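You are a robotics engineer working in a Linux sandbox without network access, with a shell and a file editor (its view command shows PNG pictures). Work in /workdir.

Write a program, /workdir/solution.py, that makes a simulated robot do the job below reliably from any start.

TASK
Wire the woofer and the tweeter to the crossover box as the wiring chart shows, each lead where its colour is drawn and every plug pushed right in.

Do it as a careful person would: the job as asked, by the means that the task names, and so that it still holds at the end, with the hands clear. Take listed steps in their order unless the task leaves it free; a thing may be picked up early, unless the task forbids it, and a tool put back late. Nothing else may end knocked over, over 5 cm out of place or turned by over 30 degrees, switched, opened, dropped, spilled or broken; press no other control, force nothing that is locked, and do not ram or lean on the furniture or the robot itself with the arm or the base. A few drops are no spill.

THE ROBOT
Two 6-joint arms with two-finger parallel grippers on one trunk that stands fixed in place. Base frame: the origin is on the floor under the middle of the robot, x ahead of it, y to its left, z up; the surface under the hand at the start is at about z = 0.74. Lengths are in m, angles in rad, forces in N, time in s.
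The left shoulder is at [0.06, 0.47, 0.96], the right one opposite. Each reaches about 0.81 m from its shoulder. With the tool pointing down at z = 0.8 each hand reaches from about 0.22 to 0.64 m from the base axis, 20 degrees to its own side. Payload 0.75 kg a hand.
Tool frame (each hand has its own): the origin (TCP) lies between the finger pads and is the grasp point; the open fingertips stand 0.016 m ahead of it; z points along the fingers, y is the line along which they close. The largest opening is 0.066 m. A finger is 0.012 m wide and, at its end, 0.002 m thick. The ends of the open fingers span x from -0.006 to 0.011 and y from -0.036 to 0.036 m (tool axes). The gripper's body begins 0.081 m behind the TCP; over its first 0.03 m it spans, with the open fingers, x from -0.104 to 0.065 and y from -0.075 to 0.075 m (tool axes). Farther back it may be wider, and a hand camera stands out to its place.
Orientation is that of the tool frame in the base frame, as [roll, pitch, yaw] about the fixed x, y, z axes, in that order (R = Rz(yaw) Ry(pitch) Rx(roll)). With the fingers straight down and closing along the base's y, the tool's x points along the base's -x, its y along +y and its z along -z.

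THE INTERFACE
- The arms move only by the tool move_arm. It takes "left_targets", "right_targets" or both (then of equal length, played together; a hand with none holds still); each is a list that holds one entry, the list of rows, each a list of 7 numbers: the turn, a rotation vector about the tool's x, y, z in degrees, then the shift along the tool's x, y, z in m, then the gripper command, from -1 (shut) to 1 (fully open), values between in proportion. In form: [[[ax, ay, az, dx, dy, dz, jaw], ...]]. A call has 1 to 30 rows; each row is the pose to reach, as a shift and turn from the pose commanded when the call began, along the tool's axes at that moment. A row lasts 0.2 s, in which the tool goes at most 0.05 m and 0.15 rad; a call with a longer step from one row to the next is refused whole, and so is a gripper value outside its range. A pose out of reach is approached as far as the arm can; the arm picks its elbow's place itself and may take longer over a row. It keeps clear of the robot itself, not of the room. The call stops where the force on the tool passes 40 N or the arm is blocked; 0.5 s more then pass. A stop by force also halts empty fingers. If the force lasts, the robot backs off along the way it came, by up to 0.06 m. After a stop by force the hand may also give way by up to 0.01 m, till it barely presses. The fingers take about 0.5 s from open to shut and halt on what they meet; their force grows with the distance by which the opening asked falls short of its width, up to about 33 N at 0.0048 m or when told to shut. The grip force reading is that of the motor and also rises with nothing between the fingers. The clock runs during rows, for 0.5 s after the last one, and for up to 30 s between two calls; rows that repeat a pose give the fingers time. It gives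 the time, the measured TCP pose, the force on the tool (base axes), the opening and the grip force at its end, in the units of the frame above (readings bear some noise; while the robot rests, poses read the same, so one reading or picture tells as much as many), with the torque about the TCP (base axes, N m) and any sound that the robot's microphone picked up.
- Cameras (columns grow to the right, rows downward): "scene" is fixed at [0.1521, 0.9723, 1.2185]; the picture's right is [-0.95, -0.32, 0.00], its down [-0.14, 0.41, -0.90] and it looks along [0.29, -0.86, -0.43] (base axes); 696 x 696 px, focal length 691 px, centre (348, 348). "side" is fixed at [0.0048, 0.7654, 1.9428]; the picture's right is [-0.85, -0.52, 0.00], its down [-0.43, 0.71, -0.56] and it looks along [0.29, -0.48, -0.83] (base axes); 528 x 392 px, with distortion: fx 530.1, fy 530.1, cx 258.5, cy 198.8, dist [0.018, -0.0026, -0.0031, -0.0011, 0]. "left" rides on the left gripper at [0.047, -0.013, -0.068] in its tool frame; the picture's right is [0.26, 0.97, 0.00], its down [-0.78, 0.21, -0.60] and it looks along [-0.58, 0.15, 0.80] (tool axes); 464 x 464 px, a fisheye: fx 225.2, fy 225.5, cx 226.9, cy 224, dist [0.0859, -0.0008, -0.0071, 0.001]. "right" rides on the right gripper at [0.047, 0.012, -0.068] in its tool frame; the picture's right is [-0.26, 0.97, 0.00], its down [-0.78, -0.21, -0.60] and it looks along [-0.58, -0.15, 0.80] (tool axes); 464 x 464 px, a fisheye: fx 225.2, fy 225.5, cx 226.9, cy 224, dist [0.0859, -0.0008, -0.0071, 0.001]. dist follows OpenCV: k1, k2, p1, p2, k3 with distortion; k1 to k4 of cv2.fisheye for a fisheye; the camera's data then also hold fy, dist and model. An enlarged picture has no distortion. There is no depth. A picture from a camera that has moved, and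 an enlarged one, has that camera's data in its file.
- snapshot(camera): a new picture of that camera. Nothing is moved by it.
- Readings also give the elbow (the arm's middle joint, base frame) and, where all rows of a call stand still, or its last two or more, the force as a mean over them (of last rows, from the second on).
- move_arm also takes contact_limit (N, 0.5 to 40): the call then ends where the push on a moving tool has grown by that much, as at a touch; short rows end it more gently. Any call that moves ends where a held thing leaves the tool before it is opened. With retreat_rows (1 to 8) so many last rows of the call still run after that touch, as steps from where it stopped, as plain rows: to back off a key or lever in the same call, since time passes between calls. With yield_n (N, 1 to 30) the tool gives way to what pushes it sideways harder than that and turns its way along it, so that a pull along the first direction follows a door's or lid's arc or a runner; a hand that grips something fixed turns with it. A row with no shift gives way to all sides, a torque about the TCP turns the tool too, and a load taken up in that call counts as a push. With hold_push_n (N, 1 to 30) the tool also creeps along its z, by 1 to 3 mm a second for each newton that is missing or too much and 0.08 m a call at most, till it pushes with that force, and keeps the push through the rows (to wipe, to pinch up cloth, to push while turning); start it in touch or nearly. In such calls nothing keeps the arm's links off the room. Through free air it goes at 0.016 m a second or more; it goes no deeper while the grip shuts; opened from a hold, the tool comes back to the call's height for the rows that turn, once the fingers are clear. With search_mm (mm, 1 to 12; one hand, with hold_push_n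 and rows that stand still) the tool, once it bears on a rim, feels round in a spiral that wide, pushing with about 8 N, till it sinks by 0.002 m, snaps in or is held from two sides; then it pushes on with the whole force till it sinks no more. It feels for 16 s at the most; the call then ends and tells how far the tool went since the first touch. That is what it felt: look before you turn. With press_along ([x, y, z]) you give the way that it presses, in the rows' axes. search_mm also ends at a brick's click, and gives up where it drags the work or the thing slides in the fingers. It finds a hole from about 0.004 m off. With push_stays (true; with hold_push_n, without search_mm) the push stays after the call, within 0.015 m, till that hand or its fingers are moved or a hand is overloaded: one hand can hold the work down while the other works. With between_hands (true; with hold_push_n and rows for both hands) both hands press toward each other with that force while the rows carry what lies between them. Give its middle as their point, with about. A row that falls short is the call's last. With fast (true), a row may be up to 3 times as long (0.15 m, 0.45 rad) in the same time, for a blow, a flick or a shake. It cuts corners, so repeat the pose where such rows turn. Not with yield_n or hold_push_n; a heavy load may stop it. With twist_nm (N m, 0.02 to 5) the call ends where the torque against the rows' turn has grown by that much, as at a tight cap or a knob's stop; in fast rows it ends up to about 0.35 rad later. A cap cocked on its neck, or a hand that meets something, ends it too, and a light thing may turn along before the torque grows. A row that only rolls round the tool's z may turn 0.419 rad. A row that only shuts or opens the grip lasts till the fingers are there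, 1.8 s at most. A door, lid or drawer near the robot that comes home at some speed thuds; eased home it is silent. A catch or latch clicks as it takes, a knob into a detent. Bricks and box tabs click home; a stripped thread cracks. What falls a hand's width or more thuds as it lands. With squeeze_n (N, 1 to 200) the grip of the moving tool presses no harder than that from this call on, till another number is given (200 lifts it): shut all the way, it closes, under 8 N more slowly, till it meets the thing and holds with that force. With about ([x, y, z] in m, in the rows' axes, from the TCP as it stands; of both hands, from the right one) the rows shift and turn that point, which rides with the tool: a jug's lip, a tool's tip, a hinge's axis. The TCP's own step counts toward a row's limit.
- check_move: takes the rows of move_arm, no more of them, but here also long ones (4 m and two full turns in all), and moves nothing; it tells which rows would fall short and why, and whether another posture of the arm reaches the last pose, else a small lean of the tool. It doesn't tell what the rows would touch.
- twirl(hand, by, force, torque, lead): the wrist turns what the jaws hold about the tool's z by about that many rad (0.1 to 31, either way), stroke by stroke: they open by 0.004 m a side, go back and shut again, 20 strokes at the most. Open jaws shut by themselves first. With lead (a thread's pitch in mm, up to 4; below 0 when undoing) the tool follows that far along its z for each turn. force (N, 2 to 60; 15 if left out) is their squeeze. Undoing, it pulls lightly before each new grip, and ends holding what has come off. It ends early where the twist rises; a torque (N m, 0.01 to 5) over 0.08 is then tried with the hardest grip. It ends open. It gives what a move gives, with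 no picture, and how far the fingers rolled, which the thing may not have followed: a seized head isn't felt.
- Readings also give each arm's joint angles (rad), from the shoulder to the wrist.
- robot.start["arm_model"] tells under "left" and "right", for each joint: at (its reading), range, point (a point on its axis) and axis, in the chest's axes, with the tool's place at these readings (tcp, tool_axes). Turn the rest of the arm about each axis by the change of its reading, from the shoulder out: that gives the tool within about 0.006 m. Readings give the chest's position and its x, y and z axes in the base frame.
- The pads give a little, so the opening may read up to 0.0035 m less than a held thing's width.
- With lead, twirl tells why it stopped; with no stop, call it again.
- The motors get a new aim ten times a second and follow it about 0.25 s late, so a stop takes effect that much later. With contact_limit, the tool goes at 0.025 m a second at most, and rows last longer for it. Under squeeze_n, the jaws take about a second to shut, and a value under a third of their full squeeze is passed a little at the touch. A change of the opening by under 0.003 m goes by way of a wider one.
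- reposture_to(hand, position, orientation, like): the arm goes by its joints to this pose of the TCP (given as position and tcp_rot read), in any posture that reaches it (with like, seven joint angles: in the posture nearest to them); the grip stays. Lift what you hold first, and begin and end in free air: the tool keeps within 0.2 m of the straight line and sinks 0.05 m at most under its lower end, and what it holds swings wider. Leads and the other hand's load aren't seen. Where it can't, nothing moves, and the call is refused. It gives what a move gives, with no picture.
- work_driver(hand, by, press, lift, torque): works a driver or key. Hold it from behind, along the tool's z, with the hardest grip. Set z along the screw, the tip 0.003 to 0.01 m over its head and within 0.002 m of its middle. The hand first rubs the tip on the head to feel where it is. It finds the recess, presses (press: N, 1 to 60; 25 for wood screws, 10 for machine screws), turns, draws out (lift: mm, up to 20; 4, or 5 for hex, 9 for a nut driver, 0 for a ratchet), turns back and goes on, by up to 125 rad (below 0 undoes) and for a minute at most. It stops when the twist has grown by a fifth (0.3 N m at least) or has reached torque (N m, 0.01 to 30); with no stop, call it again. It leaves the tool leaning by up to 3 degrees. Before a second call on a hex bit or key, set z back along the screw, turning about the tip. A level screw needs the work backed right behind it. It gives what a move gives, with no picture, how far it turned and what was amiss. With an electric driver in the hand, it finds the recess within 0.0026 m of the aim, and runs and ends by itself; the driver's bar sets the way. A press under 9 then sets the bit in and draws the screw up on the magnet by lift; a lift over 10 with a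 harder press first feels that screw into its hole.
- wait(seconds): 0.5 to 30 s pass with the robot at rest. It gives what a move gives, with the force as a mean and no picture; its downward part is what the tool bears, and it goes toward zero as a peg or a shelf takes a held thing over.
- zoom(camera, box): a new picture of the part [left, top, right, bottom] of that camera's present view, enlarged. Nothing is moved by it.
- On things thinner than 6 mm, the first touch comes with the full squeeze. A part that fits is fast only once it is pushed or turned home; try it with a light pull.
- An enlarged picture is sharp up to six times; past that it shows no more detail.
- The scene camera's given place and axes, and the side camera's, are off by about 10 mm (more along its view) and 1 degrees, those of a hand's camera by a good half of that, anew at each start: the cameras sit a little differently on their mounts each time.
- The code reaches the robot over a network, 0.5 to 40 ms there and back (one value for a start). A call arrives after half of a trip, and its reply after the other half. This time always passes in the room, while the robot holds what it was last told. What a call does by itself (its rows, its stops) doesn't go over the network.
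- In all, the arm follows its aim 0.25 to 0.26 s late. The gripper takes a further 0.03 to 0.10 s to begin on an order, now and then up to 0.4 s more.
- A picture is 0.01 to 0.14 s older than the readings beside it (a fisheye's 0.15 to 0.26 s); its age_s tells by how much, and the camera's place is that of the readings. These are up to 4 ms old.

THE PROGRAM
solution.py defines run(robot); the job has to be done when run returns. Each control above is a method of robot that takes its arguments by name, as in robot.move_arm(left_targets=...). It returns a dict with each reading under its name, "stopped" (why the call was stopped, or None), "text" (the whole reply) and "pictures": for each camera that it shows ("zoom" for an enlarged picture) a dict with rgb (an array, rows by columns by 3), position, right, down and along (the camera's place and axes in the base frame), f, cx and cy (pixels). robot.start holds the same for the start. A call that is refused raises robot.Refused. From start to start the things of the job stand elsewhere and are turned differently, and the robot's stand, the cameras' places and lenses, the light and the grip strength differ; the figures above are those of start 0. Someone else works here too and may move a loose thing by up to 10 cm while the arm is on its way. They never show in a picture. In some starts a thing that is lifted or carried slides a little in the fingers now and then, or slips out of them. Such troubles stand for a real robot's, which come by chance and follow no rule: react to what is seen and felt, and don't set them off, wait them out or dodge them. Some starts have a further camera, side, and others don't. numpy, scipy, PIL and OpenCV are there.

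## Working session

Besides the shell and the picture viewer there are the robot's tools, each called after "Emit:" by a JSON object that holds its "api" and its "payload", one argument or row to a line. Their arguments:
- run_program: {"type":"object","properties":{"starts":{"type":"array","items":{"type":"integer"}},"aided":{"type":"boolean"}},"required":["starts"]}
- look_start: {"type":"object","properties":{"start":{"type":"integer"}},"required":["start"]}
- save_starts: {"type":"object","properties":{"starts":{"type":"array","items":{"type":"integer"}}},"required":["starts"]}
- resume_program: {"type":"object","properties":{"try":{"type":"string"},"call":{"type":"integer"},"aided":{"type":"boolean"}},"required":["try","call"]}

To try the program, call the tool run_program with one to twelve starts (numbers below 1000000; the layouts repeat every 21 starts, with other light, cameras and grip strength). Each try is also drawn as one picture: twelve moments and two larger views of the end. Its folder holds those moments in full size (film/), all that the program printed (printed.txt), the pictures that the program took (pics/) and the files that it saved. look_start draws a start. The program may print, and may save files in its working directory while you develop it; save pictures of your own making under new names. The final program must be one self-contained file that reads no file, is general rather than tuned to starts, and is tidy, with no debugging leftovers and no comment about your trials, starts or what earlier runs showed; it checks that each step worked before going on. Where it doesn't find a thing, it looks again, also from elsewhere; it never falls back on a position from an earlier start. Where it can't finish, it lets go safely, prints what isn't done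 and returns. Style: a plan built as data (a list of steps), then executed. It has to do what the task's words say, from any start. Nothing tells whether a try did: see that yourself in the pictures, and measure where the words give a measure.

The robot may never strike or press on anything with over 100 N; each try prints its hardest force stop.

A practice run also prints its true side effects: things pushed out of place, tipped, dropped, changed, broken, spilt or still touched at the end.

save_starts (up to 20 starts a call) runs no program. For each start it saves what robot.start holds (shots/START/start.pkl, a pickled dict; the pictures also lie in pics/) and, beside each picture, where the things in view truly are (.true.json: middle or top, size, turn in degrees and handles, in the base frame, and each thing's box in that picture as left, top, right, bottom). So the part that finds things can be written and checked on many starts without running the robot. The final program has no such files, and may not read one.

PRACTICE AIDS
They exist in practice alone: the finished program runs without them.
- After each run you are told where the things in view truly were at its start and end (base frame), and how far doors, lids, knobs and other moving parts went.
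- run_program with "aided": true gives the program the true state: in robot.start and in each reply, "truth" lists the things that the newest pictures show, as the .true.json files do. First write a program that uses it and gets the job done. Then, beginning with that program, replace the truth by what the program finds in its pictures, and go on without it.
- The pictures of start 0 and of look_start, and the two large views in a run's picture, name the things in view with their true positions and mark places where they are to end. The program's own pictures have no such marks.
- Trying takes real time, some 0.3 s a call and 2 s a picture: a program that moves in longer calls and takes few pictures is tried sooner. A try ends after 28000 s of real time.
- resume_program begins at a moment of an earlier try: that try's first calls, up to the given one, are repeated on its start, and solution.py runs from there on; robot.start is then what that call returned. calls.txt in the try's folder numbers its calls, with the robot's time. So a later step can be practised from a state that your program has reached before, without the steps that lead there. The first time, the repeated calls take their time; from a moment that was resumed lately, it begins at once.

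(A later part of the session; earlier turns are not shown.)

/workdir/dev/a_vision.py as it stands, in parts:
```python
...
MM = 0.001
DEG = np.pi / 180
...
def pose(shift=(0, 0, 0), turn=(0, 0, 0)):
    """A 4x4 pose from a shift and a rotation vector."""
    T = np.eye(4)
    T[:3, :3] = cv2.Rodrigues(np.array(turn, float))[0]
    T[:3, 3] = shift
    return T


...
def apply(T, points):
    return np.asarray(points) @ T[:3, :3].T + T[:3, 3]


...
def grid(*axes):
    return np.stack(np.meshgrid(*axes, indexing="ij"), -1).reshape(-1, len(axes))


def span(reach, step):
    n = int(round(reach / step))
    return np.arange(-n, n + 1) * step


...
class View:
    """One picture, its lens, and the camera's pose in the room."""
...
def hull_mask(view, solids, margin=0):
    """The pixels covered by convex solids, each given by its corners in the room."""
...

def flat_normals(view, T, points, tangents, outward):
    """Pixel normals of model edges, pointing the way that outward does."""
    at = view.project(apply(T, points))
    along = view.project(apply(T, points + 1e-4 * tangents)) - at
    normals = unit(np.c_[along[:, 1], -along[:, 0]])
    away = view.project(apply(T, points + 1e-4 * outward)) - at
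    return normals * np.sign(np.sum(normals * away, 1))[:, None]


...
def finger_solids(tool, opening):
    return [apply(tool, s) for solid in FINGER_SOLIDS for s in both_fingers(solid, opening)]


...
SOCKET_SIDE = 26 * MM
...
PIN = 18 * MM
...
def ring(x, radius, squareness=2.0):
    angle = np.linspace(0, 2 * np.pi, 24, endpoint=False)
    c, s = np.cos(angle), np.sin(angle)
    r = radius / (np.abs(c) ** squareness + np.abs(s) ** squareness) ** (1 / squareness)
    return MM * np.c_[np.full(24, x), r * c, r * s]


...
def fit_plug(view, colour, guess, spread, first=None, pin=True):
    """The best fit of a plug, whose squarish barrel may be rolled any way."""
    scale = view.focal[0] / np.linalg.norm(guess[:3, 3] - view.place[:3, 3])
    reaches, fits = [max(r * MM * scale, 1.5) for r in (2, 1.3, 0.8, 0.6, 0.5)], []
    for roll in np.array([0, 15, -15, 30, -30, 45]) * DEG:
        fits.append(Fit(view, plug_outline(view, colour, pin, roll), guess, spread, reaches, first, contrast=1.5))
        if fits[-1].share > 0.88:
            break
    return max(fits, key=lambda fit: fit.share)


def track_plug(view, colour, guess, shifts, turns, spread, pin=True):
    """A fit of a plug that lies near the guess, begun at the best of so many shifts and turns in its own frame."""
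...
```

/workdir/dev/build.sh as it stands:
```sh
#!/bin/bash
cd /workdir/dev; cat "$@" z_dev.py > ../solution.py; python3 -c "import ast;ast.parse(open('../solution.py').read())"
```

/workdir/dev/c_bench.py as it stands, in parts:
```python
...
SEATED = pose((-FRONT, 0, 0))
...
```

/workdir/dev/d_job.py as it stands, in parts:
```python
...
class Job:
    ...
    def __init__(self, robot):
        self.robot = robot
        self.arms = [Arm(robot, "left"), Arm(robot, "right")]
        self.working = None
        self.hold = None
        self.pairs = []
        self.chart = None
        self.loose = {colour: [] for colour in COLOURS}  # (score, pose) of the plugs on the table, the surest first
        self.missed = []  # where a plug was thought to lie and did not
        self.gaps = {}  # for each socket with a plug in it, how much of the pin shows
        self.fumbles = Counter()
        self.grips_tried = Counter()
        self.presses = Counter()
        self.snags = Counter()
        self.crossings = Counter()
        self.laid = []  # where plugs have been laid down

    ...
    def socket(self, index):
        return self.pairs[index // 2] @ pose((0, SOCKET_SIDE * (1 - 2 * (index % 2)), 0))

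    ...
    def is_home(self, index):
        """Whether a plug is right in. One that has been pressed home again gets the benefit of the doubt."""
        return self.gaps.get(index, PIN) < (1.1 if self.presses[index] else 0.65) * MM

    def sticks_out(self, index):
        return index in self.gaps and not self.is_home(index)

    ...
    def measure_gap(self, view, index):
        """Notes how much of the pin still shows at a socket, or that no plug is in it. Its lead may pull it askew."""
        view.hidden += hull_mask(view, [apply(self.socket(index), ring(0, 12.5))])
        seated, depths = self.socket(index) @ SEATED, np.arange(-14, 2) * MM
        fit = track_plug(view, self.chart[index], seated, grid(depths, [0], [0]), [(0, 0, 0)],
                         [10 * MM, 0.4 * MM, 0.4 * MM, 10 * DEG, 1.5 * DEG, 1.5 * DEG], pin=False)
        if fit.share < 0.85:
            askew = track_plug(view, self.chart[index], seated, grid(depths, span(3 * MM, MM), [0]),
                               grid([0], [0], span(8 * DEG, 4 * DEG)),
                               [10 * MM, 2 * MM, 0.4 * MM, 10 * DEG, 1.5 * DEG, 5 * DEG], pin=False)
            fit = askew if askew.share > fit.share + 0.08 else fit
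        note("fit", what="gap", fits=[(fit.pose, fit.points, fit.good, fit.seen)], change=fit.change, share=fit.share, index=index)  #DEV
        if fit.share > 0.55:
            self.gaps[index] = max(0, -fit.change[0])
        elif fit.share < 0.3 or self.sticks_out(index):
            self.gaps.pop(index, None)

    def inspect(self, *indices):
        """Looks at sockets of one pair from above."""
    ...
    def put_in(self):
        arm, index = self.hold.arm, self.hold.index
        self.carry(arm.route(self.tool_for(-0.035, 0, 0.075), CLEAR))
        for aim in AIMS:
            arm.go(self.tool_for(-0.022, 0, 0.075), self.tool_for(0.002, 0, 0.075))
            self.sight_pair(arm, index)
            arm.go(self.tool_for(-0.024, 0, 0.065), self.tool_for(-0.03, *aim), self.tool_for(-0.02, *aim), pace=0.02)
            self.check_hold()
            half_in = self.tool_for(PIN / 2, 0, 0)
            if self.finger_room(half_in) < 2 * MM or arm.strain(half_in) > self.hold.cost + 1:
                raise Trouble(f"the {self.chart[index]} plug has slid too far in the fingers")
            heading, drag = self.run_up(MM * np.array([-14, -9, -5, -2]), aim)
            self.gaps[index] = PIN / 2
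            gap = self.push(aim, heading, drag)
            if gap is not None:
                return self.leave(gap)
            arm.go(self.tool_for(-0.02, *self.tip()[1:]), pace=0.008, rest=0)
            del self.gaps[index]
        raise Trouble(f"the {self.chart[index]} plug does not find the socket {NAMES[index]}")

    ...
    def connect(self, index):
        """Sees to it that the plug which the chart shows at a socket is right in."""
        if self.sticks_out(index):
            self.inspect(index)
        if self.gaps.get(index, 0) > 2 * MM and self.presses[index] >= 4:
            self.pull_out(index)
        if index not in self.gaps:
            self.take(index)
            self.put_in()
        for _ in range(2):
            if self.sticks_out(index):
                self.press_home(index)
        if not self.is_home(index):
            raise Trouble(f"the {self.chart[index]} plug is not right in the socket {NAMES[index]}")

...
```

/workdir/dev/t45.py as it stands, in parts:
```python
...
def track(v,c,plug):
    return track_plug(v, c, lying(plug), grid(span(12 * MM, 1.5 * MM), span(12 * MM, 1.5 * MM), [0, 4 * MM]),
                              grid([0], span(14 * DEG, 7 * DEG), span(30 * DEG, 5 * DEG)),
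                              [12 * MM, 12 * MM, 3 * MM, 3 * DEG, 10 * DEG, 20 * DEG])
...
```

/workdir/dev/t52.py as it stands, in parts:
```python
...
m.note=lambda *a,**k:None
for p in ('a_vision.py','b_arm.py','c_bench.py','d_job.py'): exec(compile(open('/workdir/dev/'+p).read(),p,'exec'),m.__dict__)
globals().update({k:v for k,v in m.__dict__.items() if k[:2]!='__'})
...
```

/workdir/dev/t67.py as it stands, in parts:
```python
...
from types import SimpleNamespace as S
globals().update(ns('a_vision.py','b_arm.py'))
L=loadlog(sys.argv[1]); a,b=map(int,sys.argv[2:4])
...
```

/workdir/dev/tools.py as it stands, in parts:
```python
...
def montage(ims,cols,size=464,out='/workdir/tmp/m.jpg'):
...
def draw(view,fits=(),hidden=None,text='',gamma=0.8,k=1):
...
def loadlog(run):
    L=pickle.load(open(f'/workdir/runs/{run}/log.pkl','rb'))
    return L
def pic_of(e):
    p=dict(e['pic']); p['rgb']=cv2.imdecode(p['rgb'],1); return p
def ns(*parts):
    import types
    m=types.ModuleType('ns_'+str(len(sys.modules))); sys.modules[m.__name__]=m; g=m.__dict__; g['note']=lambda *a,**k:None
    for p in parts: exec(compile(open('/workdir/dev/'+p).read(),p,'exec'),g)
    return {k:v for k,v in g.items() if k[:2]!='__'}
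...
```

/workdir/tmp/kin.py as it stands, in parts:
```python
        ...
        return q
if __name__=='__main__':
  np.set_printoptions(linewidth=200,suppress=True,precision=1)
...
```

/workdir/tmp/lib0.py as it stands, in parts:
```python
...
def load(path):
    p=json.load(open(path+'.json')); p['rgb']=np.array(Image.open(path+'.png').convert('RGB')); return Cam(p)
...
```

View /workdir/tmp/m.jpg

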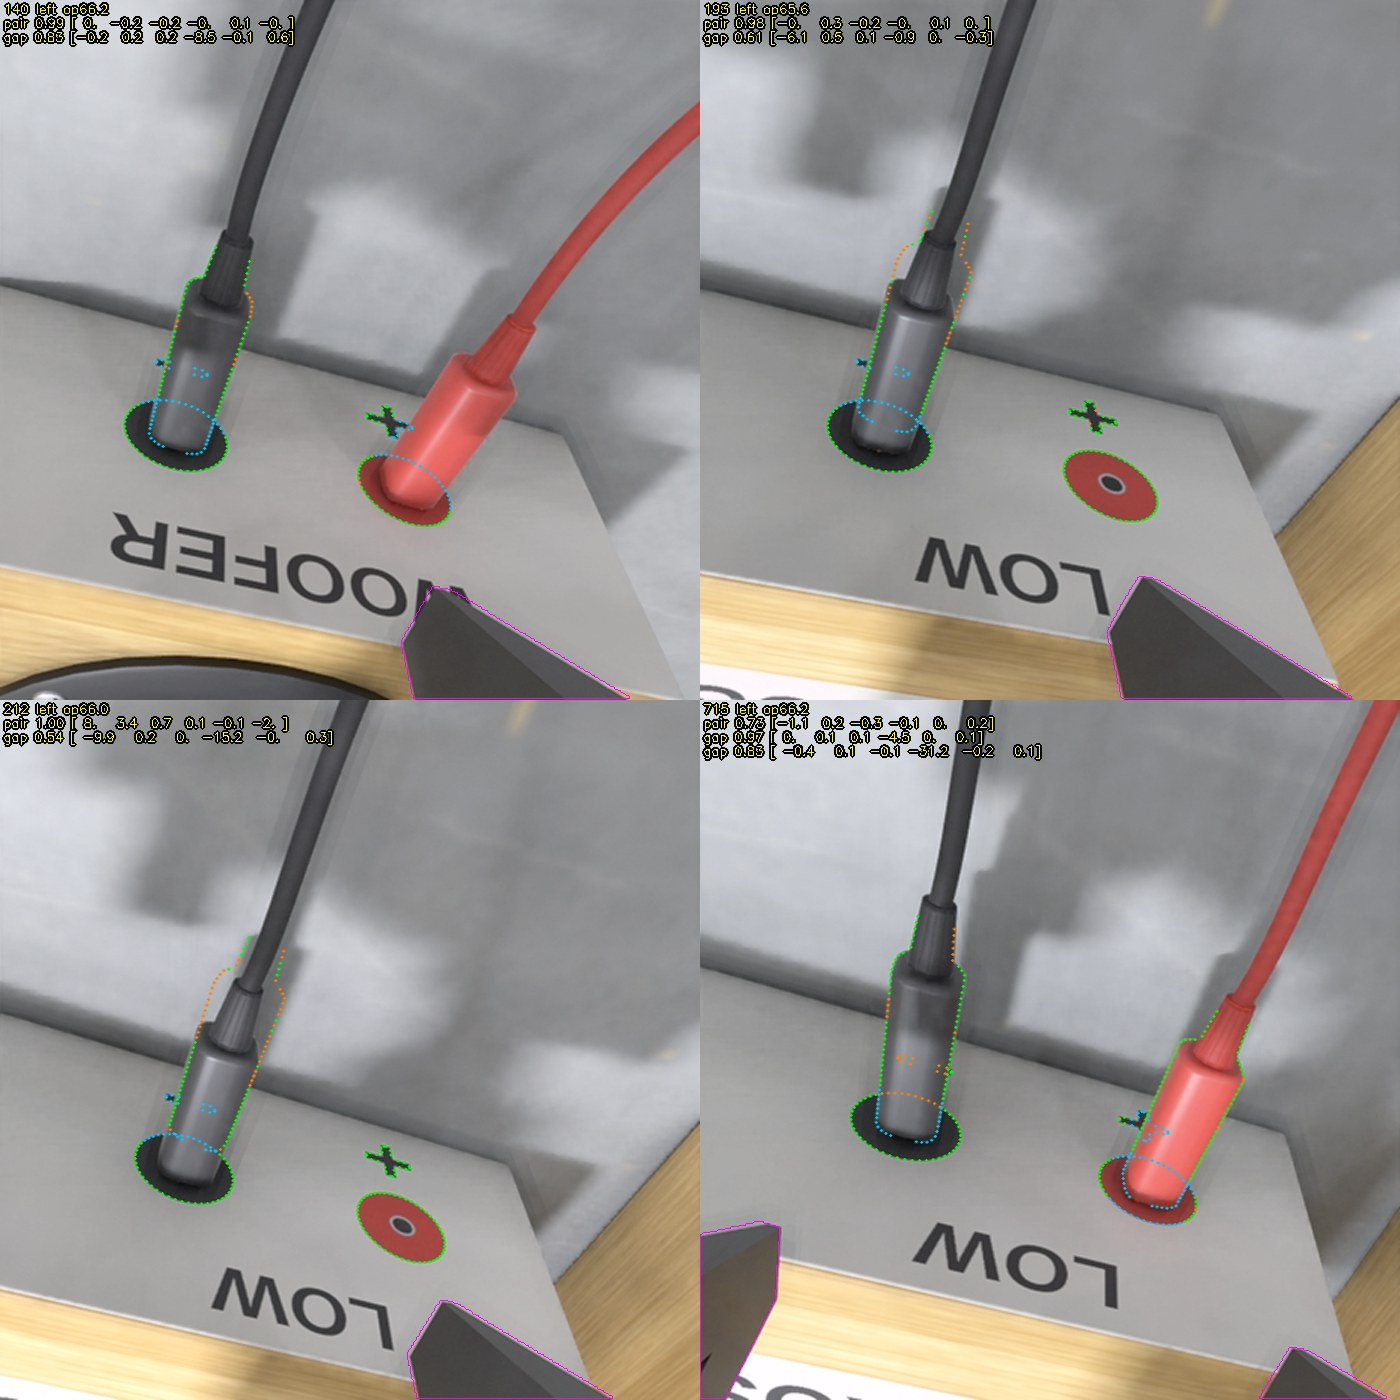

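```bash
cd /workdir/dev; cat > t69.py <<'EOF'
"""collect every logged gap measurement"""
from tools import *
out=[]
for d in sorted(glob.glob('/workdir/runs/0*')):
    run=os.path.basename(d)
    if int(run[:3])<18 or not os.path.exists(d+'/log.pkl'): continue
    try: L=loadlog(run)
    except Exception as ex: continue
    look=pair=None
    for e in L:
        if e['kind']=='look': look=e; pair=None
        if e['kind']=='fit' and e['what']=='pair': pair=e['fits'][0][0]
        if e['kind']=='fit' and e['what']=='gap' and pair is not None and 'index' in e:
            out.append(dict(run=run,call=look['call'],look={k:look[k] for k in('pic','tool','mount','opening','truth')},pair=pair,index=e['index'],share=e['share'],gap=-e['change'][0]))
pickle.dump(out,open('/workdir/tmp/gaps.pkl','wb'))
print(len(out))
for o in out:
    if o['gap']>0.00065 or o['share']<0.7: print(o['run'],o['call'],o['index'],f"{o['share']:.2f} {o['gap']*1000:.1f}",end=' | ')
EOF
time python3 t69.py
```

```text
2326
018_start45 225 3 0.87 1.1 | 018_start46 208 2 0.93 4.8 | 018_start46 398 4 0.92 0.7 | 018_start49 207 0 0.94 2.2 | 018_start49 350 4 0.98 0.7 | 018_start49 387 6 0.00 -0.0 | 018_start49 413 6 0.00 -0.0 | 018_start49 439 6 0.00 -0.0 | 018_start54 217 0 0.96 5.0 | 018_start56 289 5 0.93 3.6 | 018_start57 98 2 0.94 4.5 | 018_start59 229 4 0.91 1.1 | 018_start59 294 5 0.94 5.5 | 018_start59 318 5 0.94 4.7 | 018_start59 341 5 0.99 3.8 | 018_start59 345 5 0.93 3.8 | 018_start59 490 3 0.03 -0.1 | 020_start102 372 2 0.00 -0.0 | 020_start108 125 2 0.96 4.6 | 023_start114 643 2 0.00 -0.0 | 024_start110 491 1 0.82 0.7 | 025_start115 432 2 0.97 1.0 | 025_start115 442 2 0.88 0.9 | 026_start128 270 7 0.97 4.6 | 026_start130 362 7 0.98 3.3 | 026_start134 83 0 0.93 3.0 | 027_start126 122 3 0.63 7.1 |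 027_start145 432 7 1.00 5.0 | 028_start204 562 6 0.69 -0.2 | 029_start1002 539 2 0.97 0.9 | 029_start1002 543 0 0.94 0.8 | 029_start1002 545 2 0.98 0.7 | 029_start1002 566 0 0.95 0.7 | 029_start1010 91 1 0.84 4.0 | 029_start1010 574 4 0.00 -0.0 | 029_start1021 192 3 0.41 13.1 | 029_start1021 206 3 0.39 12.4 | 029_start1021 221 3 0.40 12.0 | 029_start1021 225 3 0.40 16.2 | 029_start1021 242 3 0.38 13.1 | 029_start1021 257 3 0.40 12.2 | 029_start1021 261 3 0.35 14.6 | 029_start1021 276 3 0.42 12.7 | 029_start1021 291 3 0.40 11.7 | 029_start1021 295 3 0.48 11.2 | 029_start1021 310 3 0.39 10.5 | 029_start1021 325 3 0.40 12.2 | 029_start1021 583 3 0.25 1.6 | 030_start223 290 3 0.73 5.4 | 030_start246 575 2 0.93 1.2 | 030_start246 581 2 0.88 1.1 | 030_start267 499 2 0.00 -0.0 | 031_start307 550 2 0.99 1.1 | 031_start307 554 2 1.00 1.1 | 031_start328 86 1 0.54 10.0 | 031_start349 400 4 0.97 4.4 | 031_start351 518 6 0.02 14.4 | 032_start401 155 1 0.84 0.7 | 032_start408 557 1 0.74 1.0 | 033_start430 103 3 0.89 5.2 | 033_start430 219 1 0.90 0.9 | 035_start1121 193 3 0.61 6.1 | 035_start1121 212 3 0.54 9.9 | 035_start453 523 5 0.00 -0.0 | 
real	0m15.116s
user	0m11.817s
sys	0m2.772s
```

```bash
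cd /workdir/dev; cat > t70.py <<'EOF'
"""gap measurement, old against new"""
from tools import *
from multiprocessing import Pool
cv2.setNumThreads(1)
g=ns('a_vision.py','b_arm.py','c_bench.py','d_job.py'); globals().update(g)
G=pickle.load(open('/workdir/tmp/gaps.pkl','rb'))
CH='red black red black yellow blue blue yellow'.split()
def setup(o):
    e=o['look']; v=View(pic_of(e),e['tool']@e['mount'])
    v.hidden+=hull_mask(v,finger_solids(e['tool'],e['opening']),1)
    sock=o['pair']@pose((0,SOCKET_SIDE*(1-2*(o['index']%2)),0))
    v.hidden+=hull_mask(v,[apply(sock,ring(0,12.5))])
    return v,sock@SEATED,CH[o['index']]
def fits(k):
    v,seated,c=setup(G[k]); depths=np.arange(-14,2)*MM
    tight=[10*MM,0.4*MM,0.4*MM,10*DEG,1.5*DEG,1.5*DEG]; loose=[10*MM,2*MM,0.4*MM,10*DEG,1.5*DEG,5*DEG]
    F=[fit_plug(v,c,seated,tight,pin=False),track_plug(v,c,seated,grid(depths,[0],[0]),[(0,0,0)],tight,pin=False)]
    if max(f.share for f in F)<0.85: F.append(track_plug(v,c,seated,grid(depths,span(3*MM,MM),[0]),grid([0],[0],span(8*DEG,4*DEG)),loose,pin=False))
    return v,F
def one(k):
    return [(f.share,-f.change[0]*1000) for f in fits(k)[1]]
if __name__=='__main__':
    with Pool(2) as p: R=p.map(one,range(len(G)),20)
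    pickle.dump(R,open('/workdir/tmp/gapres.pkl','wb'))
    for k,(o,r) in enumerate(zip(G,R)):
        best=max(r)
        if (o['gap']>0.00065 or best[1]>0.65 or best[0]<0.7) and best[0]>0.1: print(k,o['run'],o['call'],o['index'],f"old {o['share']:.2f}/{o['gap']*1000:.1f} :",' '.join(f"{s:.2f}/{x:.1f}" for s,x in r))
EOF
time OMP_NUM_THREADS=1 python3 t70.py
```

```text
19 018_start45 225 3 old 0.87/1.1 : 0.87/1.2 0.87/1.1
36 018_start46 208 2 old 0.93/4.8 : 0.80/1.5 0.93/4.8
44 018_start46 398 4 old 0.92/0.7 : 0.92/0.7 0.92/0.7
78 018_start49 207 0 old 0.94/2.2 : 0.94/2.2 0.94/2.2
82 018_start49 350 4 old 0.98/0.7 : 0.97/0.8 0.98/0.7
111 018_start54 217 0 old 0.96/5.0 : 0.97/5.0 0.96/5.0
146 018_start56 289 5 old 0.93/3.6 : 0.95/3.5 0.93/3.6
158 018_start57 98 2 old 0.94/4.5 : 0.77/2.0 0.94/4.5
178 018_start59 229 4 old 0.91/1.1 : 0.94/1.1 0.91/1.1
180 018_start59 294 5 old 0.94/5.5 : 0.77/2.7 0.94/5.5
181 018_start59 318 5 old 0.94/4.7 : 0.78/1.1 0.94/4.7
182 018_start59 341 5 old 0.99/3.8 : 0.96/3.8 0.99/3.8
183 018_start59 345 5 old 0.93/3.8 : 0.97/3.8 0.93/3.8
371 020_start108 125 2 old 0.96/4.6 : 0.78/0.8 0.96/4.6
650 024_start110 491 1 old 0.82/0.7 : 0.84/0.6 0.82/0.7 0.81/0.6
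724 025_start115 432 2 old 0.97/1.0 : 1.00/1.0 0.97/1.0
728 025_start115 442 2 old 0.88/0.9 : 0.94/1.1 0.88/0.9
752 026_start128 270 7 old 0.97/4.6 : 0.98/4.5 0.97/4.6
787 026_start130 362 7 old 0.98/3.3 : 0.98/3.3 0.98/3.3
830 026_start134 83 0 old 0.93/3.0 : 0.94/3.0 0.93/3.0
944 027_start126 122 3 old 0.63/7.1 : 0.90/1.8 0.63/7.1
1030 027_start145 432 7 old 1.00/5.0 : 0.85/2.0 1.00/5.0
1064 028_start204 562 6 old 0.69/-0.2 : 0.69/-0.2 0.69/-0.2 0.69/-0.2
1117 029_start1002 539 2 old 0.97/0.9 : 0.98/0.9 0.97/0.9
1119 029_start1002 543 0 old 0.94/0.8 : 0.97/0.6 0.94/0.8
1121 029_start1002 545 2 old 0.98/0.7 : 1.00/0.7 0.98/0.7
1123 029_start1002 566 0 old 0.95/0.7 : 0.95/0.7 0.95/0.7
1197 029_start1010 91 1 old 0.84/4.0 : 0.83/3.2 0.84/4.0 0.86/4.0
1304 029_start1021 192 3 old 0.41/13.1 : 0.29/-2.1 0.29/-1.7 0.41/13.1
1305 029_start1021 206 3 old 0.39/12.4 : 0.27/-0.7 0.39/12.4 0.39/11.4
1306 029_start1021 221 3 old 0.40/12.0 : 0.17/-0.4 0.40/12.0 0.38/10.2
1307 029_start1021 225 3 old 0.40/16.2 : 0.21/0.5 0.40/16.2 0.36/10.0
1308 029_start1021 242 3 old 0.38/13.1 : 0.25/0.2 0.38/13.1 0.46/14.4
1309 029_start1021 257 3 old 0.40/12.2 : 0.20/-1.2 0.27/13.9 0.40/12.2
1310 029_start1021 261 3 old 0.35/14.6 : 0.23/-1.4 0.35/14.6 0.42/14.9
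1311 029_start1021 276 3 old 0.42/12.7 : 0.31/1.4 0.42/12.7 0.39/14.1
1312 029_start1021 291 3 old 0.40/11.7 : 0.31/1.1 0.40/11.7 0.46/13.8
1313 029_start1021 295 3 old 0.48/11.2 : 0.31/2.5 0.33/14.5 0.48/11.2
1314 029_start1021 310 3 old 0.39/10.5 : 0.22/-1.0 0.30/14.0 0.39/10.5
1315 029_start1021 325 3 old 0.40/12.2 : 0.37/1.6 0.40/12.2 0.47/15.0
1326 029_start1021 583 3 old 0.25/1.6 : 0.24/1.1 0.25/1.6 0.22/13.2
1388 030_start223 290 3 old 0.73/5.4 : 0.61/1.6 0.73/5.4 0.48/0.1
1495 030_start246 575 2 old 0.93/1.2 : 0.91/1.3 0.93/1.2
1499 030_start246 581 2 old 0.88/1.1 : 0.96/1.2 0.88/1.1
1610 031_start307 550 2 old 0.99/1.1 : 0.96/1.1 0.99/1.1
1614 031_start307 554 2 old 1.00/1.1 : 0.99/1.1 1.00/1.1
1672 031_start328 86 1 old 0.54/10.0 : 0.95/-0.1 0.54/10.0
1709 031_start349 400 4 old 0.97/4.4 : 0.80/2.3 0.97/4.4
1778 032_start401 155 1 old 0.84/0.7 : 0.84/0.7 0.84/0.7 0.83/-0.2
1857 032_start408 557 1 old 0.74/1.0 : 0.74/1.0 0.74/1.0 0.74/0.9
2027 033_start430 103 3 old 0.89/5.2 : 0.86/5.3 0.89/5.2
2030 033_start430 219 1 old 0.90/0.9 : 0.96/0.9 0.90/0.9
2159 035_start1121 193 3 old 0.61/6.1 : 0.84/-0.0 0.61/6.1 0.57/9.8
2160 035_start1121 212 3 old 0.54/9.9 : 0.79/0.1 0.54/9.9 0.45/9.5
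real	1m43.714s
user	3m16.096s
sys	0m6.051s
```

```bash
cd /workdir/dev; cat > t71.py <<'EOF'
from t70 import *
ims=[]
for k in map(int,sys.argv[1:]):
    v,F=fits(k); f=max(F,key=lambda f:f.share)
    ims.append(draw(v,[f],text=f"{k} {G[k]['run']} {f.share:.2f} {-f.change[0]*1000:.1f}",gamma=0.7,k=500/464))
montage(ims,3,500)
EOF
python3 t71.py 1388 944 1197 1857 1304 2160
```

```text
(no output)
```

View /workdir/tmp/m.jpg

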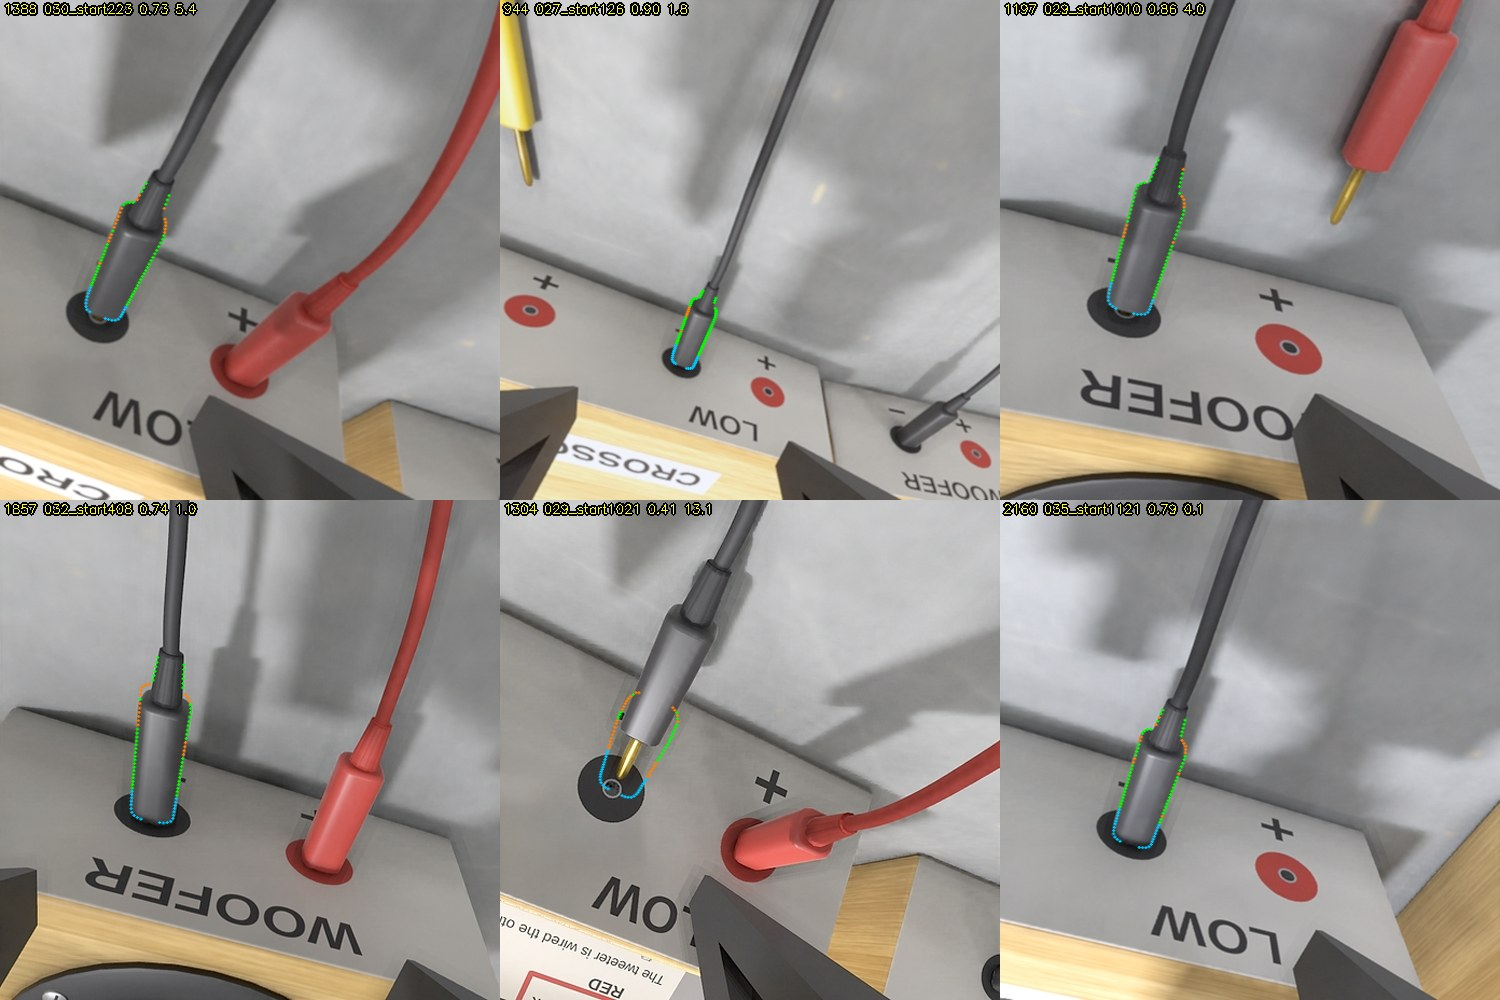

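```bash
cd /workdir/dev && cat > sub.py <<'EOF'
def sub(fn, pairs):
    s = open(fn).read()
    for a, b in pairs:
        assert s.count(a) == 1, (fn, a, s.count(a))
        s = s.replace(a, b)
    open(fn, "w").write(s)
EOF
python3 - <<'EOF'
from sub import sub
sub("d_job.py", [
("""        seated, depths = self.socket(index) @ SEATED, np.arange(-14, 2) * MM
        fit = track_plug(view, self.chart[index], seated, grid(depths, [0], [0]), [(0, 0, 0)],
                         [10 * MM, 0.4 * MM, 0.4 * MM, 10 * DEG, 1.5 * DEG, 1.5 * DEG], pin=False)
        if fit.share < 0.85:
            askew = track_plug(view, self.chart[index], seated, grid(depths, span(3 * MM, MM), [0]),
                               grid([0], [0], span(8 * DEG, 4 * DEG)),
                               [10 * MM, 2 * MM, 0.4 * MM, 10 * DEG, 1.5 * DEG, 5 * DEG], pin=False)
""", """        track = partial(track_plug, view, self.chart[index], self.socket(index) @ SEATED, pin=False)
        depths, spread = np.arange(-14, 2) * MM, [10 * MM, 0.4 * MM, 0.4 * MM, 10 * DEG, 1.5 * DEG, 1.5 * DEG]
        fit = best_fit(track(grid(firsts, [0], [0]), [(0, 0, 0)], spread) for firsts in ([0], depths))
        if fit.share < 0.85:
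            askew = track(grid(depths, span(3 * MM, MM), [0]), grid([0], [0], span(8 * DEG, 4 * DEG)),
                          [10 * MM, 2 * MM, 0.4 * MM, 10 * DEG, 1.5 * DEG, 5 * DEG])
"""),
("""        self.fumbles = Counter()
""", """        self.begun = set()  # the sockets at which a plug has been pushed
        self.fumbles = Counter()
"""),
("""            self.gaps[index] = PIN / 2
""", """            self.begun.add(index)
            self.gaps[index] = PIN / 2
"""),
("""        if self.sticks_out(index):
            self.inspect(index)
""", """        if index in self.begun and not self.is_home(index):
            self.inspect(index)
"""),
])
sub("a_vision.py", [
("""    return max(fits, key=lambda fit: fit.share)
""", """    return best_fit(fits)
"""),
("""def flat_normals(""", """def best_fit(fits):
    return max(fits, key=lambda fit: fit.share)


def flat_normals("""),
])
EOF
./build.sh a_vision.py b_arm.py c_bench.py d_job.py x_exp7.py; mkdir -p old/036; cp a_vision.py b_arm.py c_bench.py d_job.py old/036/
```

```text
(no output)
```

Emit:
{"api": "run_program", "payload": {
  "starts": [1121,462,465,468,471,474],
  "aided": true
}}

```text
start 1121: the program ran to its end; ended at 609 s after 535 calls; force stops 0; side effects: none; picture: runs/036_start1121/film.png
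truly, at the start (base frame, m): red test lead middle [0.257, 0.428, 0.742]; red plug middle [0.37, 0.407, 0.746], turned -121.0 degrees; red plug middle [0.328, 0.338, 0.746], turned -121.0 degrees; black test lead middle [0.279, 0.213, 0.743]; black plug middle [0.393, 0.232, 0.746], turned -101.0 degrees; black plug middle [0.378, 0.153, 0.746], turned -101.0 degrees; yellow test lead middle [0.315, 0.014, 0.743]; yellow plug middle [0.42, 0.06, 0.746], turned -87.0 degrees; yellow plug middle [0.425, -0.02, 0.746], turned -87.0 degrees; blue test lead middle [0.254, -0.055, 0.743]; blue plug middle [0.367, -0.081, 0.746], turned -121.0 degrees; blue plug middle [0.322, -0.147, 0.746], turned -125.0 degrees; woofer test box middle [0.575, 0.39, 0.784], turned -89.0 degrees; tweeter test box middle [0.585, -0.105, 0.784], turned -88.0 degrees; crossover box middle [0.582, 0.134, 0.782], turned -94.0 degrees
truly, at the end (base frame, m): red test lead middle [0.396, 0.323, 0.761]; red plug middle [0.489, 0.415, 0.78], turned -89.0 degrees; red plug middle [0.503, 0.23, 0.78], turned -94.0 degrees; black test lead middle [0.395, 0.271, 0.759]; black plug middle [0.489, 0.363, 0.78], turned -89.0 degrees; black plug middle [0.499, 0.178, 0.78], turned -94.0 degrees; yellow test lead middle [0.407, -0.016, 0.763]; yellow plug middle [0.493, 0.102, 0.78], turned -94.0 degrees; yellow plug middle [0.501, -0.134, 0.78], turned -88.0 degrees; blue test lead middle [0.391, -0.017, 0.76]; blue plug middle [0.489, 0.05, 0.78], turned -94.0 degrees; blue plug middle [0.498, -0.082, 0.78], turned -88.0 degrees; thumb nut middle [0.36, -0.435, 0.747], turned -90.0 degrees; thumb nut middle [0.39, -0.51, 0.747], turned -90.0 degrees; grey coil middle [0.44, -0.425, 0.749], turned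 -65.0 degrees; thumb nut middle [0.46, -0.51, 0.747], turned -90.0 degrees
drop 1 [-100.  -90.   73.] call 113
the black plug in woofer -: the held thing left the tool
drop 3 [-124.  -44.   73.] call 191
the black plug in LOW -: the held thing left the tool
drop 2 [-191.   83.   51.] call 267
the red plug in LOW +: the held thing left the tool
slide 4 [-51. -13.  76.] [ 0.9 -0.5] 5 call 346
slide 5 [-108.  -94.   72.] [1.8 0.2] 2 call 393
slide 7 [-37.   0.  75.] [-0.5 -0.4] 0 call 500
All eight plugs are right in.

start 462: the program ran to its end; ended at 659 s after 562 calls; force stops 0; side effects: none; picture: runs/036_start462/film.png
truly, at the start (base frame, m): red test lead middle [0.346, 0.389, 0.743]; red plug middle [0.413, 0.482, 0.746], turned -56.0 degrees; red plug middle [0.457, 0.415, 0.746], turned -56.0 degrees; black test lead middle [0.321, 0.172, 0.743]; black plug middle [0.385, 0.268, 0.746], turned -54.0 degrees; black plug middle [0.432, 0.203, 0.746], turned -54.0 degrees; yellow test lead middle [0.337, 0.053, 0.743]; yellow plug middle [0.441, 0.101, 0.746], turned -85.0 degrees; yellow plug middle [0.447, 0.022, 0.746], turned -85.0 degrees; blue test lead middle [0.26, -0.128, 0.742]; blue plug middle [0.357, -0.067, 0.746], turned -78.0 degrees; blue plug middle [0.374, -0.145, 0.746], turned -78.0 degrees; woofer test box middle [0.595, 0.369, 0.784], turned -86.0 degrees; crossover box middle [0.573, 0.135, 0.782], turned -90.0 degrees; tweeter test box middle [0.597, -0.122, 0.784], turned -89.0 degrees
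truly, at the end (base frame, m): red test lead middle [0.403, 0.314, 0.76]; red plug middle [0.508, 0.389, 0.78], turned -87.0 degrees; red plug middle [0.505, 0.236, 0.78], turned -95.0 degrees; black test lead middle [0.403, 0.264, 0.759]; black plug middle [0.511, 0.337, 0.78], turned -86.0 degrees; black plug middle [0.501, 0.184, 0.78], turned -95.0 degrees; yellow test lead middle [0.421, -0.02, 0.759]; yellow plug middle [0.495, 0.109, 0.78], turned -94.0 degrees; yellow plug middle [0.511, -0.148, 0.78], turned -90.0 degrees; blue test lead middle [0.399, -0.021, 0.759]; blue plug middle [0.491, 0.057, 0.78], turned -95.0 degrees; blue plug middle [0.51, -0.097, 0.78], turned -89.0 degrees; thumb nut middle [0.36, -0.435, 0.747], turned -90.0 degrees; thumb nut middle [0.39, -0.51, 0.747], turned -90.0 degrees; grey coil middle [0.44, -0.425, 0.749], turned -65.0 degrees; thumb nut middle [0.46, -0.51, 0.747], turned -90.0 degrees
slide 1 [-14.  -0.   1.] [-2.8 -1.4] -3 call 67
drop 3 [-48.  14.  72.] call 105
the black plug in LOW -: the held thing left the tool
slide 2 [-34.   1.  76.] [-0.7  1.4] -6 call 184
slide 7 [-43.  22.  76.] [-2.2  0.6] 4 call 368
drop 5 [-77. -59.  75.] call 419
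the blue plug in HIGH -: the held thing left the tool
drop 6 [-160.  -55.   71.] call 493
the blue plug in tweeter +: the held thing left the tool
All eight plugs are right in.

start 465: the program ran to its end; ended at 777 s after 649 calls; force stops 0; side effects: none; picture: runs/036_start465/film.png
truly, at the start (base frame, m): red test lead middle [0.316, 0.106, 0.743]; red plug middle [0.404, 0.18, 0.746], turned -70.0 degrees; red plug middle [0.431, 0.104, 0.746], turned -70.0 degrees; black test lead middle [0.272, -0.023, 0.743]; black plug middle [0.384, -0.003, 0.746], turned -97.0 degrees; black plug middle [0.372, -0.085, 0.747], turned -104.0 degrees; yellow test lead middle [0.32, -0.128, 0.743]; yellow plug middle [0.431, -0.126, 0.746], turned -110.0 degrees; yellow plug middle [0.411, -0.205, 0.746], turned -111.0 degrees; blue test lead middle [0.284, -0.259, 0.743]; blue plug middle [0.398, -0.251, 0.746], turned -106.0 degrees; blue plug middle [0.376, -0.328, 0.746], turned -106.0 degrees; tweeter test box middle [0.595, -0.325, 0.784], turned -93.0 degrees; crossover box middle [0.588, -0.069, 0.782], turned -89.0 degrees; woofer test box middle [0.6, 0.185, 0.784], turned -90.0 degrees
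truly, at the end (base frame, m): red test lead middle [0.413, 0.127, 0.756]; red plug middle [0.514, 0.211, 0.78], turned -90.0 degrees; red plug middle [0.501, 0.02, 0.78], turned -89.0 degrees; black test lead middle [0.411, 0.071, 0.759]; black plug middle [0.514, 0.159, 0.78], turned -90.0 degrees; black plug middle [0.502, -0.032, 0.78], turned -89.0 degrees; yellow test lead middle [0.414, -0.227, 0.766]; yellow plug middle [0.503, -0.108, 0.78], turned -89.0 degrees; yellow plug middle [0.508, -0.347, 0.78], turned -93.0 degrees; blue test lead middle [0.402, -0.221, 0.76]; blue plug middle [0.503, -0.16, 0.78], turned -89.0 degrees; blue plug middle [0.51, -0.295, 0.78], turned -93.0 degrees; new diaphragm middle [0.385, 0.555, 0.748], turned -98.0 degrees; thumb nut middle [0.36, -0.635, 0.747], turned -90.0 degrees; grey coil middle [0.44, -0.625, 0.749], turned -65.0 degrees; reject tray middle [0.525, 0.535, 0.752], turned -90.0 degrees
slide 2 [-58.  39.  75.] [-1.8  0.3] -4 call 118
drop 3 [-51. -11.  73.] call 222
the black plug in LOW -: the held thing left the tool
the black plug in LOW -: a lead pulls at the black plug
drop 4 [-19.   1.   0.] call 371
the yellow plug in HIGH +: the held thing left the tool
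drop 5 [-135.  -83.   74.] call 443
the blue plug in HIGH -: the held thing left the tool
slide 6 [-62.  -6.  73.] [-0.3  0.8] -8 call 536
slide 7 [-138.  135.   71.] [-0.6  0.8] 8 call 581
the yellow plug in tweeter -: a lead pulls at the yellow plug
All eight plugs are right in.

start 468: the program ran to its end; ended at 770 s after 651 calls; force stops 0; side effects: none; picture: runs/036_start468/film.png
truly, at the start (base frame, m): red test lead middle [0.354, 0.295, 0.745]; red plug middle [0.432, 0.381, 0.746], turned -65.0 degrees; red plug middle [0.467, 0.309, 0.746], turned -61.0 degrees; black test lead middle [0.362, 0.241, 0.743]; black plug middle [0.477, 0.236, 0.746], turned -112.0 degrees; black plug middle [0.446, 0.163, 0.746], turned -113.0 degrees; yellow test lead middle [0.366, 0.015, 0.743]; yellow plug middle [0.475, 0.05, 0.746], turned -93.0 degrees; yellow plug middle [0.472, -0.03, 0.746], turned -93.0 degrees; blue test lead middle [0.366, -0.144, 0.743]; blue plug middle [0.468, -0.09, 0.746], turned -82.0 degrees; blue plug middle [0.479, -0.169, 0.746], turned -82.0 degrees; woofer test box middle [0.63, 0.39, 0.784], turned -91.0 degrees; tweeter test box middle [0.644, -0.13, 0.784], turned -95.0 degrees; crossover box middle [0.65, 0.135, 0.782], turned -90.0 degrees; thumb nut middle [0.41, -0.435, 0.747], turned -90.0 degrees
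truly, at the end (base frame, m): red test lead middle [0.479, 0.291, 0.756]; red plug middle [0.544, 0.416, 0.78], turned -90.0 degrees; red plug middle [0.564, 0.225, 0.78], turned -90.0 degrees; black test lead middle [0.457, 0.266, 0.759]; black plug middle [0.544, 0.364, 0.78], turned -90.0 degrees; black plug middle [0.564, 0.173, 0.78], turned -90.0 degrees; yellow test lead middle [0.471, -0.023, 0.762]; yellow plug middle [0.564, 0.097, 0.78], turned -90.0 degrees; yellow plug middle [0.556, -0.149, 0.78], turned -94.0 degrees; blue test lead middle [0.459, -0.038, 0.764]; blue plug middle [0.564, 0.045, 0.78], turned -89.0 degrees; blue plug middle [0.56, -0.097, 0.78], turned -95.0 degrees; thumb nut middle [0.41, -0.435, 0.747], turned -90.0 degrees; thumb nut middle [0.44, -0.51, 0.747], turned -90.0 degrees; grey coil middle [0.49, -0.425, 0.749], turned -65.0 degrees; thumb nut middle [0.51, -0.51, 0.747], turned -90.0 degrees
drop 0 [-14.  -0.   0.] call 71
the red plug in woofer +: the held thing left the tool
slide 2 [-118.   96.   54.] [ 2.7 -0.8] -1 call 191
drop 3 [-108.   29.   71.] call 246
the black plug in LOW -: the held thing left the tool
the black plug in LOW -: another lead has got between the fingers with the black plug
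slide 4 [-117.  -47.   74.] [-0.8 -0.8] -7 call 354
slide 6 [-50. -14.  72.] [-2.6  0.7] -5 call 478
drop 7 [-111.  137.   52.] call 524
the yellow plug in tweeter -: the held thing left the tool
the yellow plug in tweeter -: a lead pulls at the yellow plug
the yellow plug in tweeter -: a lead pulls at the yellow plug
All eight plugs are right in.

start 471: the program ran to its end; ended at 854 s after 691 calls; force stops 0; side effects: none; picture: runs/036_start471/film.png
truly, at the start (base frame, m): red test lead middle [0.342, 0.136, 0.743]; red plug middle [0.445, 0.187, 0.746], turned -84.0 degrees; red plug middle [0.453, 0.107, 0.746], turned -84.0 degrees; black test lead middle [0.357, -0.044, 0.743]; black plug middle [0.446, 0.028, 0.746], turned -71.0 degrees; black plug middle [0.472, -0.048, 0.746], turned -71.0 degrees; yellow test lead middle [0.347, -0.166, 0.743]; yellow plug middle [0.439, -0.097, 0.746], turned -73.0 degrees; yellow plug middle [0.462, -0.173, 0.746], turned -73.0 degrees; blue test lead middle [0.406, -0.317, 0.743]; blue plug middle [0.518, -0.342, 0.746], turned -123.0 degrees; blue plug middle [0.475, -0.409, 0.746], turned -123.0 degrees; tweeter test box middle [0.649, -0.296, 0.784], turned -90.0 degrees; woofer test box middle [0.643, 0.193, 0.784], turned -92.0 degrees; crossover box middle [0.65, -0.065, 0.782], turned -90.0 degrees
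truly, at the end (base frame, m): red test lead middle [0.465, 0.122, 0.759]; red plug middle [0.557, 0.221, 0.78], turned -91.0 degrees; red plug middle [0.565, 0.025, 0.78], turned -90.0 degrees; black test lead middle [0.464, 0.072, 0.759]; black plug middle [0.556, 0.169, 0.78], turned -91.0 degrees; black plug middle [0.565, -0.027, 0.78], turned -90.0 degrees; yellow test lead middle [0.47, -0.212, 0.762]; yellow plug middle [0.565, -0.103, 0.78], turned -90.0 degrees; yellow plug middle [0.563, -0.323, 0.78], turned -90.0 degrees; blue test lead middle [0.46, -0.212, 0.76]; blue plug middle [0.565, -0.155, 0.78], turned -90.0 degrees; blue plug middle [0.563, -0.27, 0.78], turned -90.0 degrees; new diaphragm middle [0.435, 0.555, 0.748], turned -98.0 degrees; thumb nut middle [0.41, -0.635, 0.747], turned -90.0 degrees; grey coil middle [0.49, -0.625, 0.749], turned -65.0 degrees; reject tray middle [0.575, 0.535, 0.752], turned -90.0 degrees
drop 0 [-9.  1.  1.] call 78
the red plug in woofer +: the held thing left the tool
drop 1 [-135. -151.   74.] call 149
the black plug in woofer -: the held thing left the tool
slide 2 [-111.   78.   53.] [ 4.  -1.3] -5 call 226
the black plug in LOW -: a lead pulls at the black plug
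slide 3 [-134.   25.   33.] [-3.7  0.9] 7 call 378
drop 5 [ 3.  1. 77.] call 509
the blue plug in HIGH -: the held thing left the tool
slide 6 [ -98. -106.   73.] [-1.3  0. ] 5 call 602
All eight plugs are right in.

start 474: the program ran to its end; ended at 637 s after 553 calls; force stops 0; side effects: none; picture: runs/036_start474/film.png
truly, at the start (base frame, m): red test lead middle [0.257, 0.286, 0.743]; red plug middle [0.371, 0.278, 0.746], turned -114.0 degrees; red plug middle [0.338, 0.205, 0.746], turned -114.0 degrees; black test lead middle [0.246, 0.054, 0.744]; black plug middle [0.343, 0.114, 0.746], turned -78.0 degrees; black plug middle [0.359, 0.037, 0.746], turned -79.0 degrees; yellow test lead middle [0.256, -0.032, 0.744]; yellow plug middle [0.367, -0.051, 0.746], turned -117.0 degrees; yellow plug middle [0.332, -0.12, 0.746], turned -121.0 degrees; blue test lead middle [0.287, -0.18, 0.743]; blue plug middle [0.401, -0.194, 0.746], turned -117.0 degrees; blue plug middle [0.364, -0.265, 0.746], turned -117.0 degrees; tweeter test box middle [0.547, -0.264, 0.784], turned -90.0 degrees; woofer test box middle [0.523, 0.225, 0.784], turned -93.0 degrees; crossover box middle [0.534, -0.027, 0.782], turned -93.0 degrees; cream coil middle [0.485, -0.555, 0.753], turned -105.0 degrees
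truly, at the end (base frame, m): red test lead middle [0.348, 0.162, 0.759]; red plug middle [0.438, 0.255, 0.78], turned -92.0 degrees; red plug middle [0.454, 0.068, 0.78], turned -94.0 degrees; black test lead middle [0.379, 0.066, 0.771]; black plug middle [0.436, 0.203, 0.78], turned -91.0 degrees; black plug middle [0.45, 0.015, 0.78], turned -93.0 degrees; yellow test lead middle [0.376, -0.149, 0.772]; yellow plug middle [0.446, -0.06, 0.78], turned -94.0 degrees; yellow plug middle [0.461, -0.29, 0.78], turned -90.0 degrees; blue test lead middle [0.348, -0.179, 0.761]; blue plug middle [0.443, -0.112, 0.78], turned -93.0 degrees; blue plug middle [0.461, -0.238, 0.78], turned -90.0 degrees; thumb nut middle [0.31, -0.585, 0.747], turned -90.0 degrees; grey coil middle [0.39, -0.575, 0.749], turned -65.0 degrees; new diaphragm middle [0.335, 0.605, 0.748], turned -98.0 degrees; cream coil middle [0.485, -0.555, 0.753], turned -105.0 degrees
slide 3 [-37.  -0.  76.] [-0.2  1.1] -5 call 70
drop 2 [-91. 109.  73.] call 116
the red plug in LOW +: the held thing left the tool
slide 1 [-37.  -1.  75.] [-1.5  0.5] -6 call 198
drop 4 [-2.  0.  0.] call 303
the yellow plug in HIGH +: the held thing left the tool
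drop 7 [-61.  48.  72.] call 435
the yellow plug in tweeter -: the held thing left the tool
slide 5 [-9.  0.  0.] [0.4 1.1] 2 call 522
All eight plugs are right in.
```

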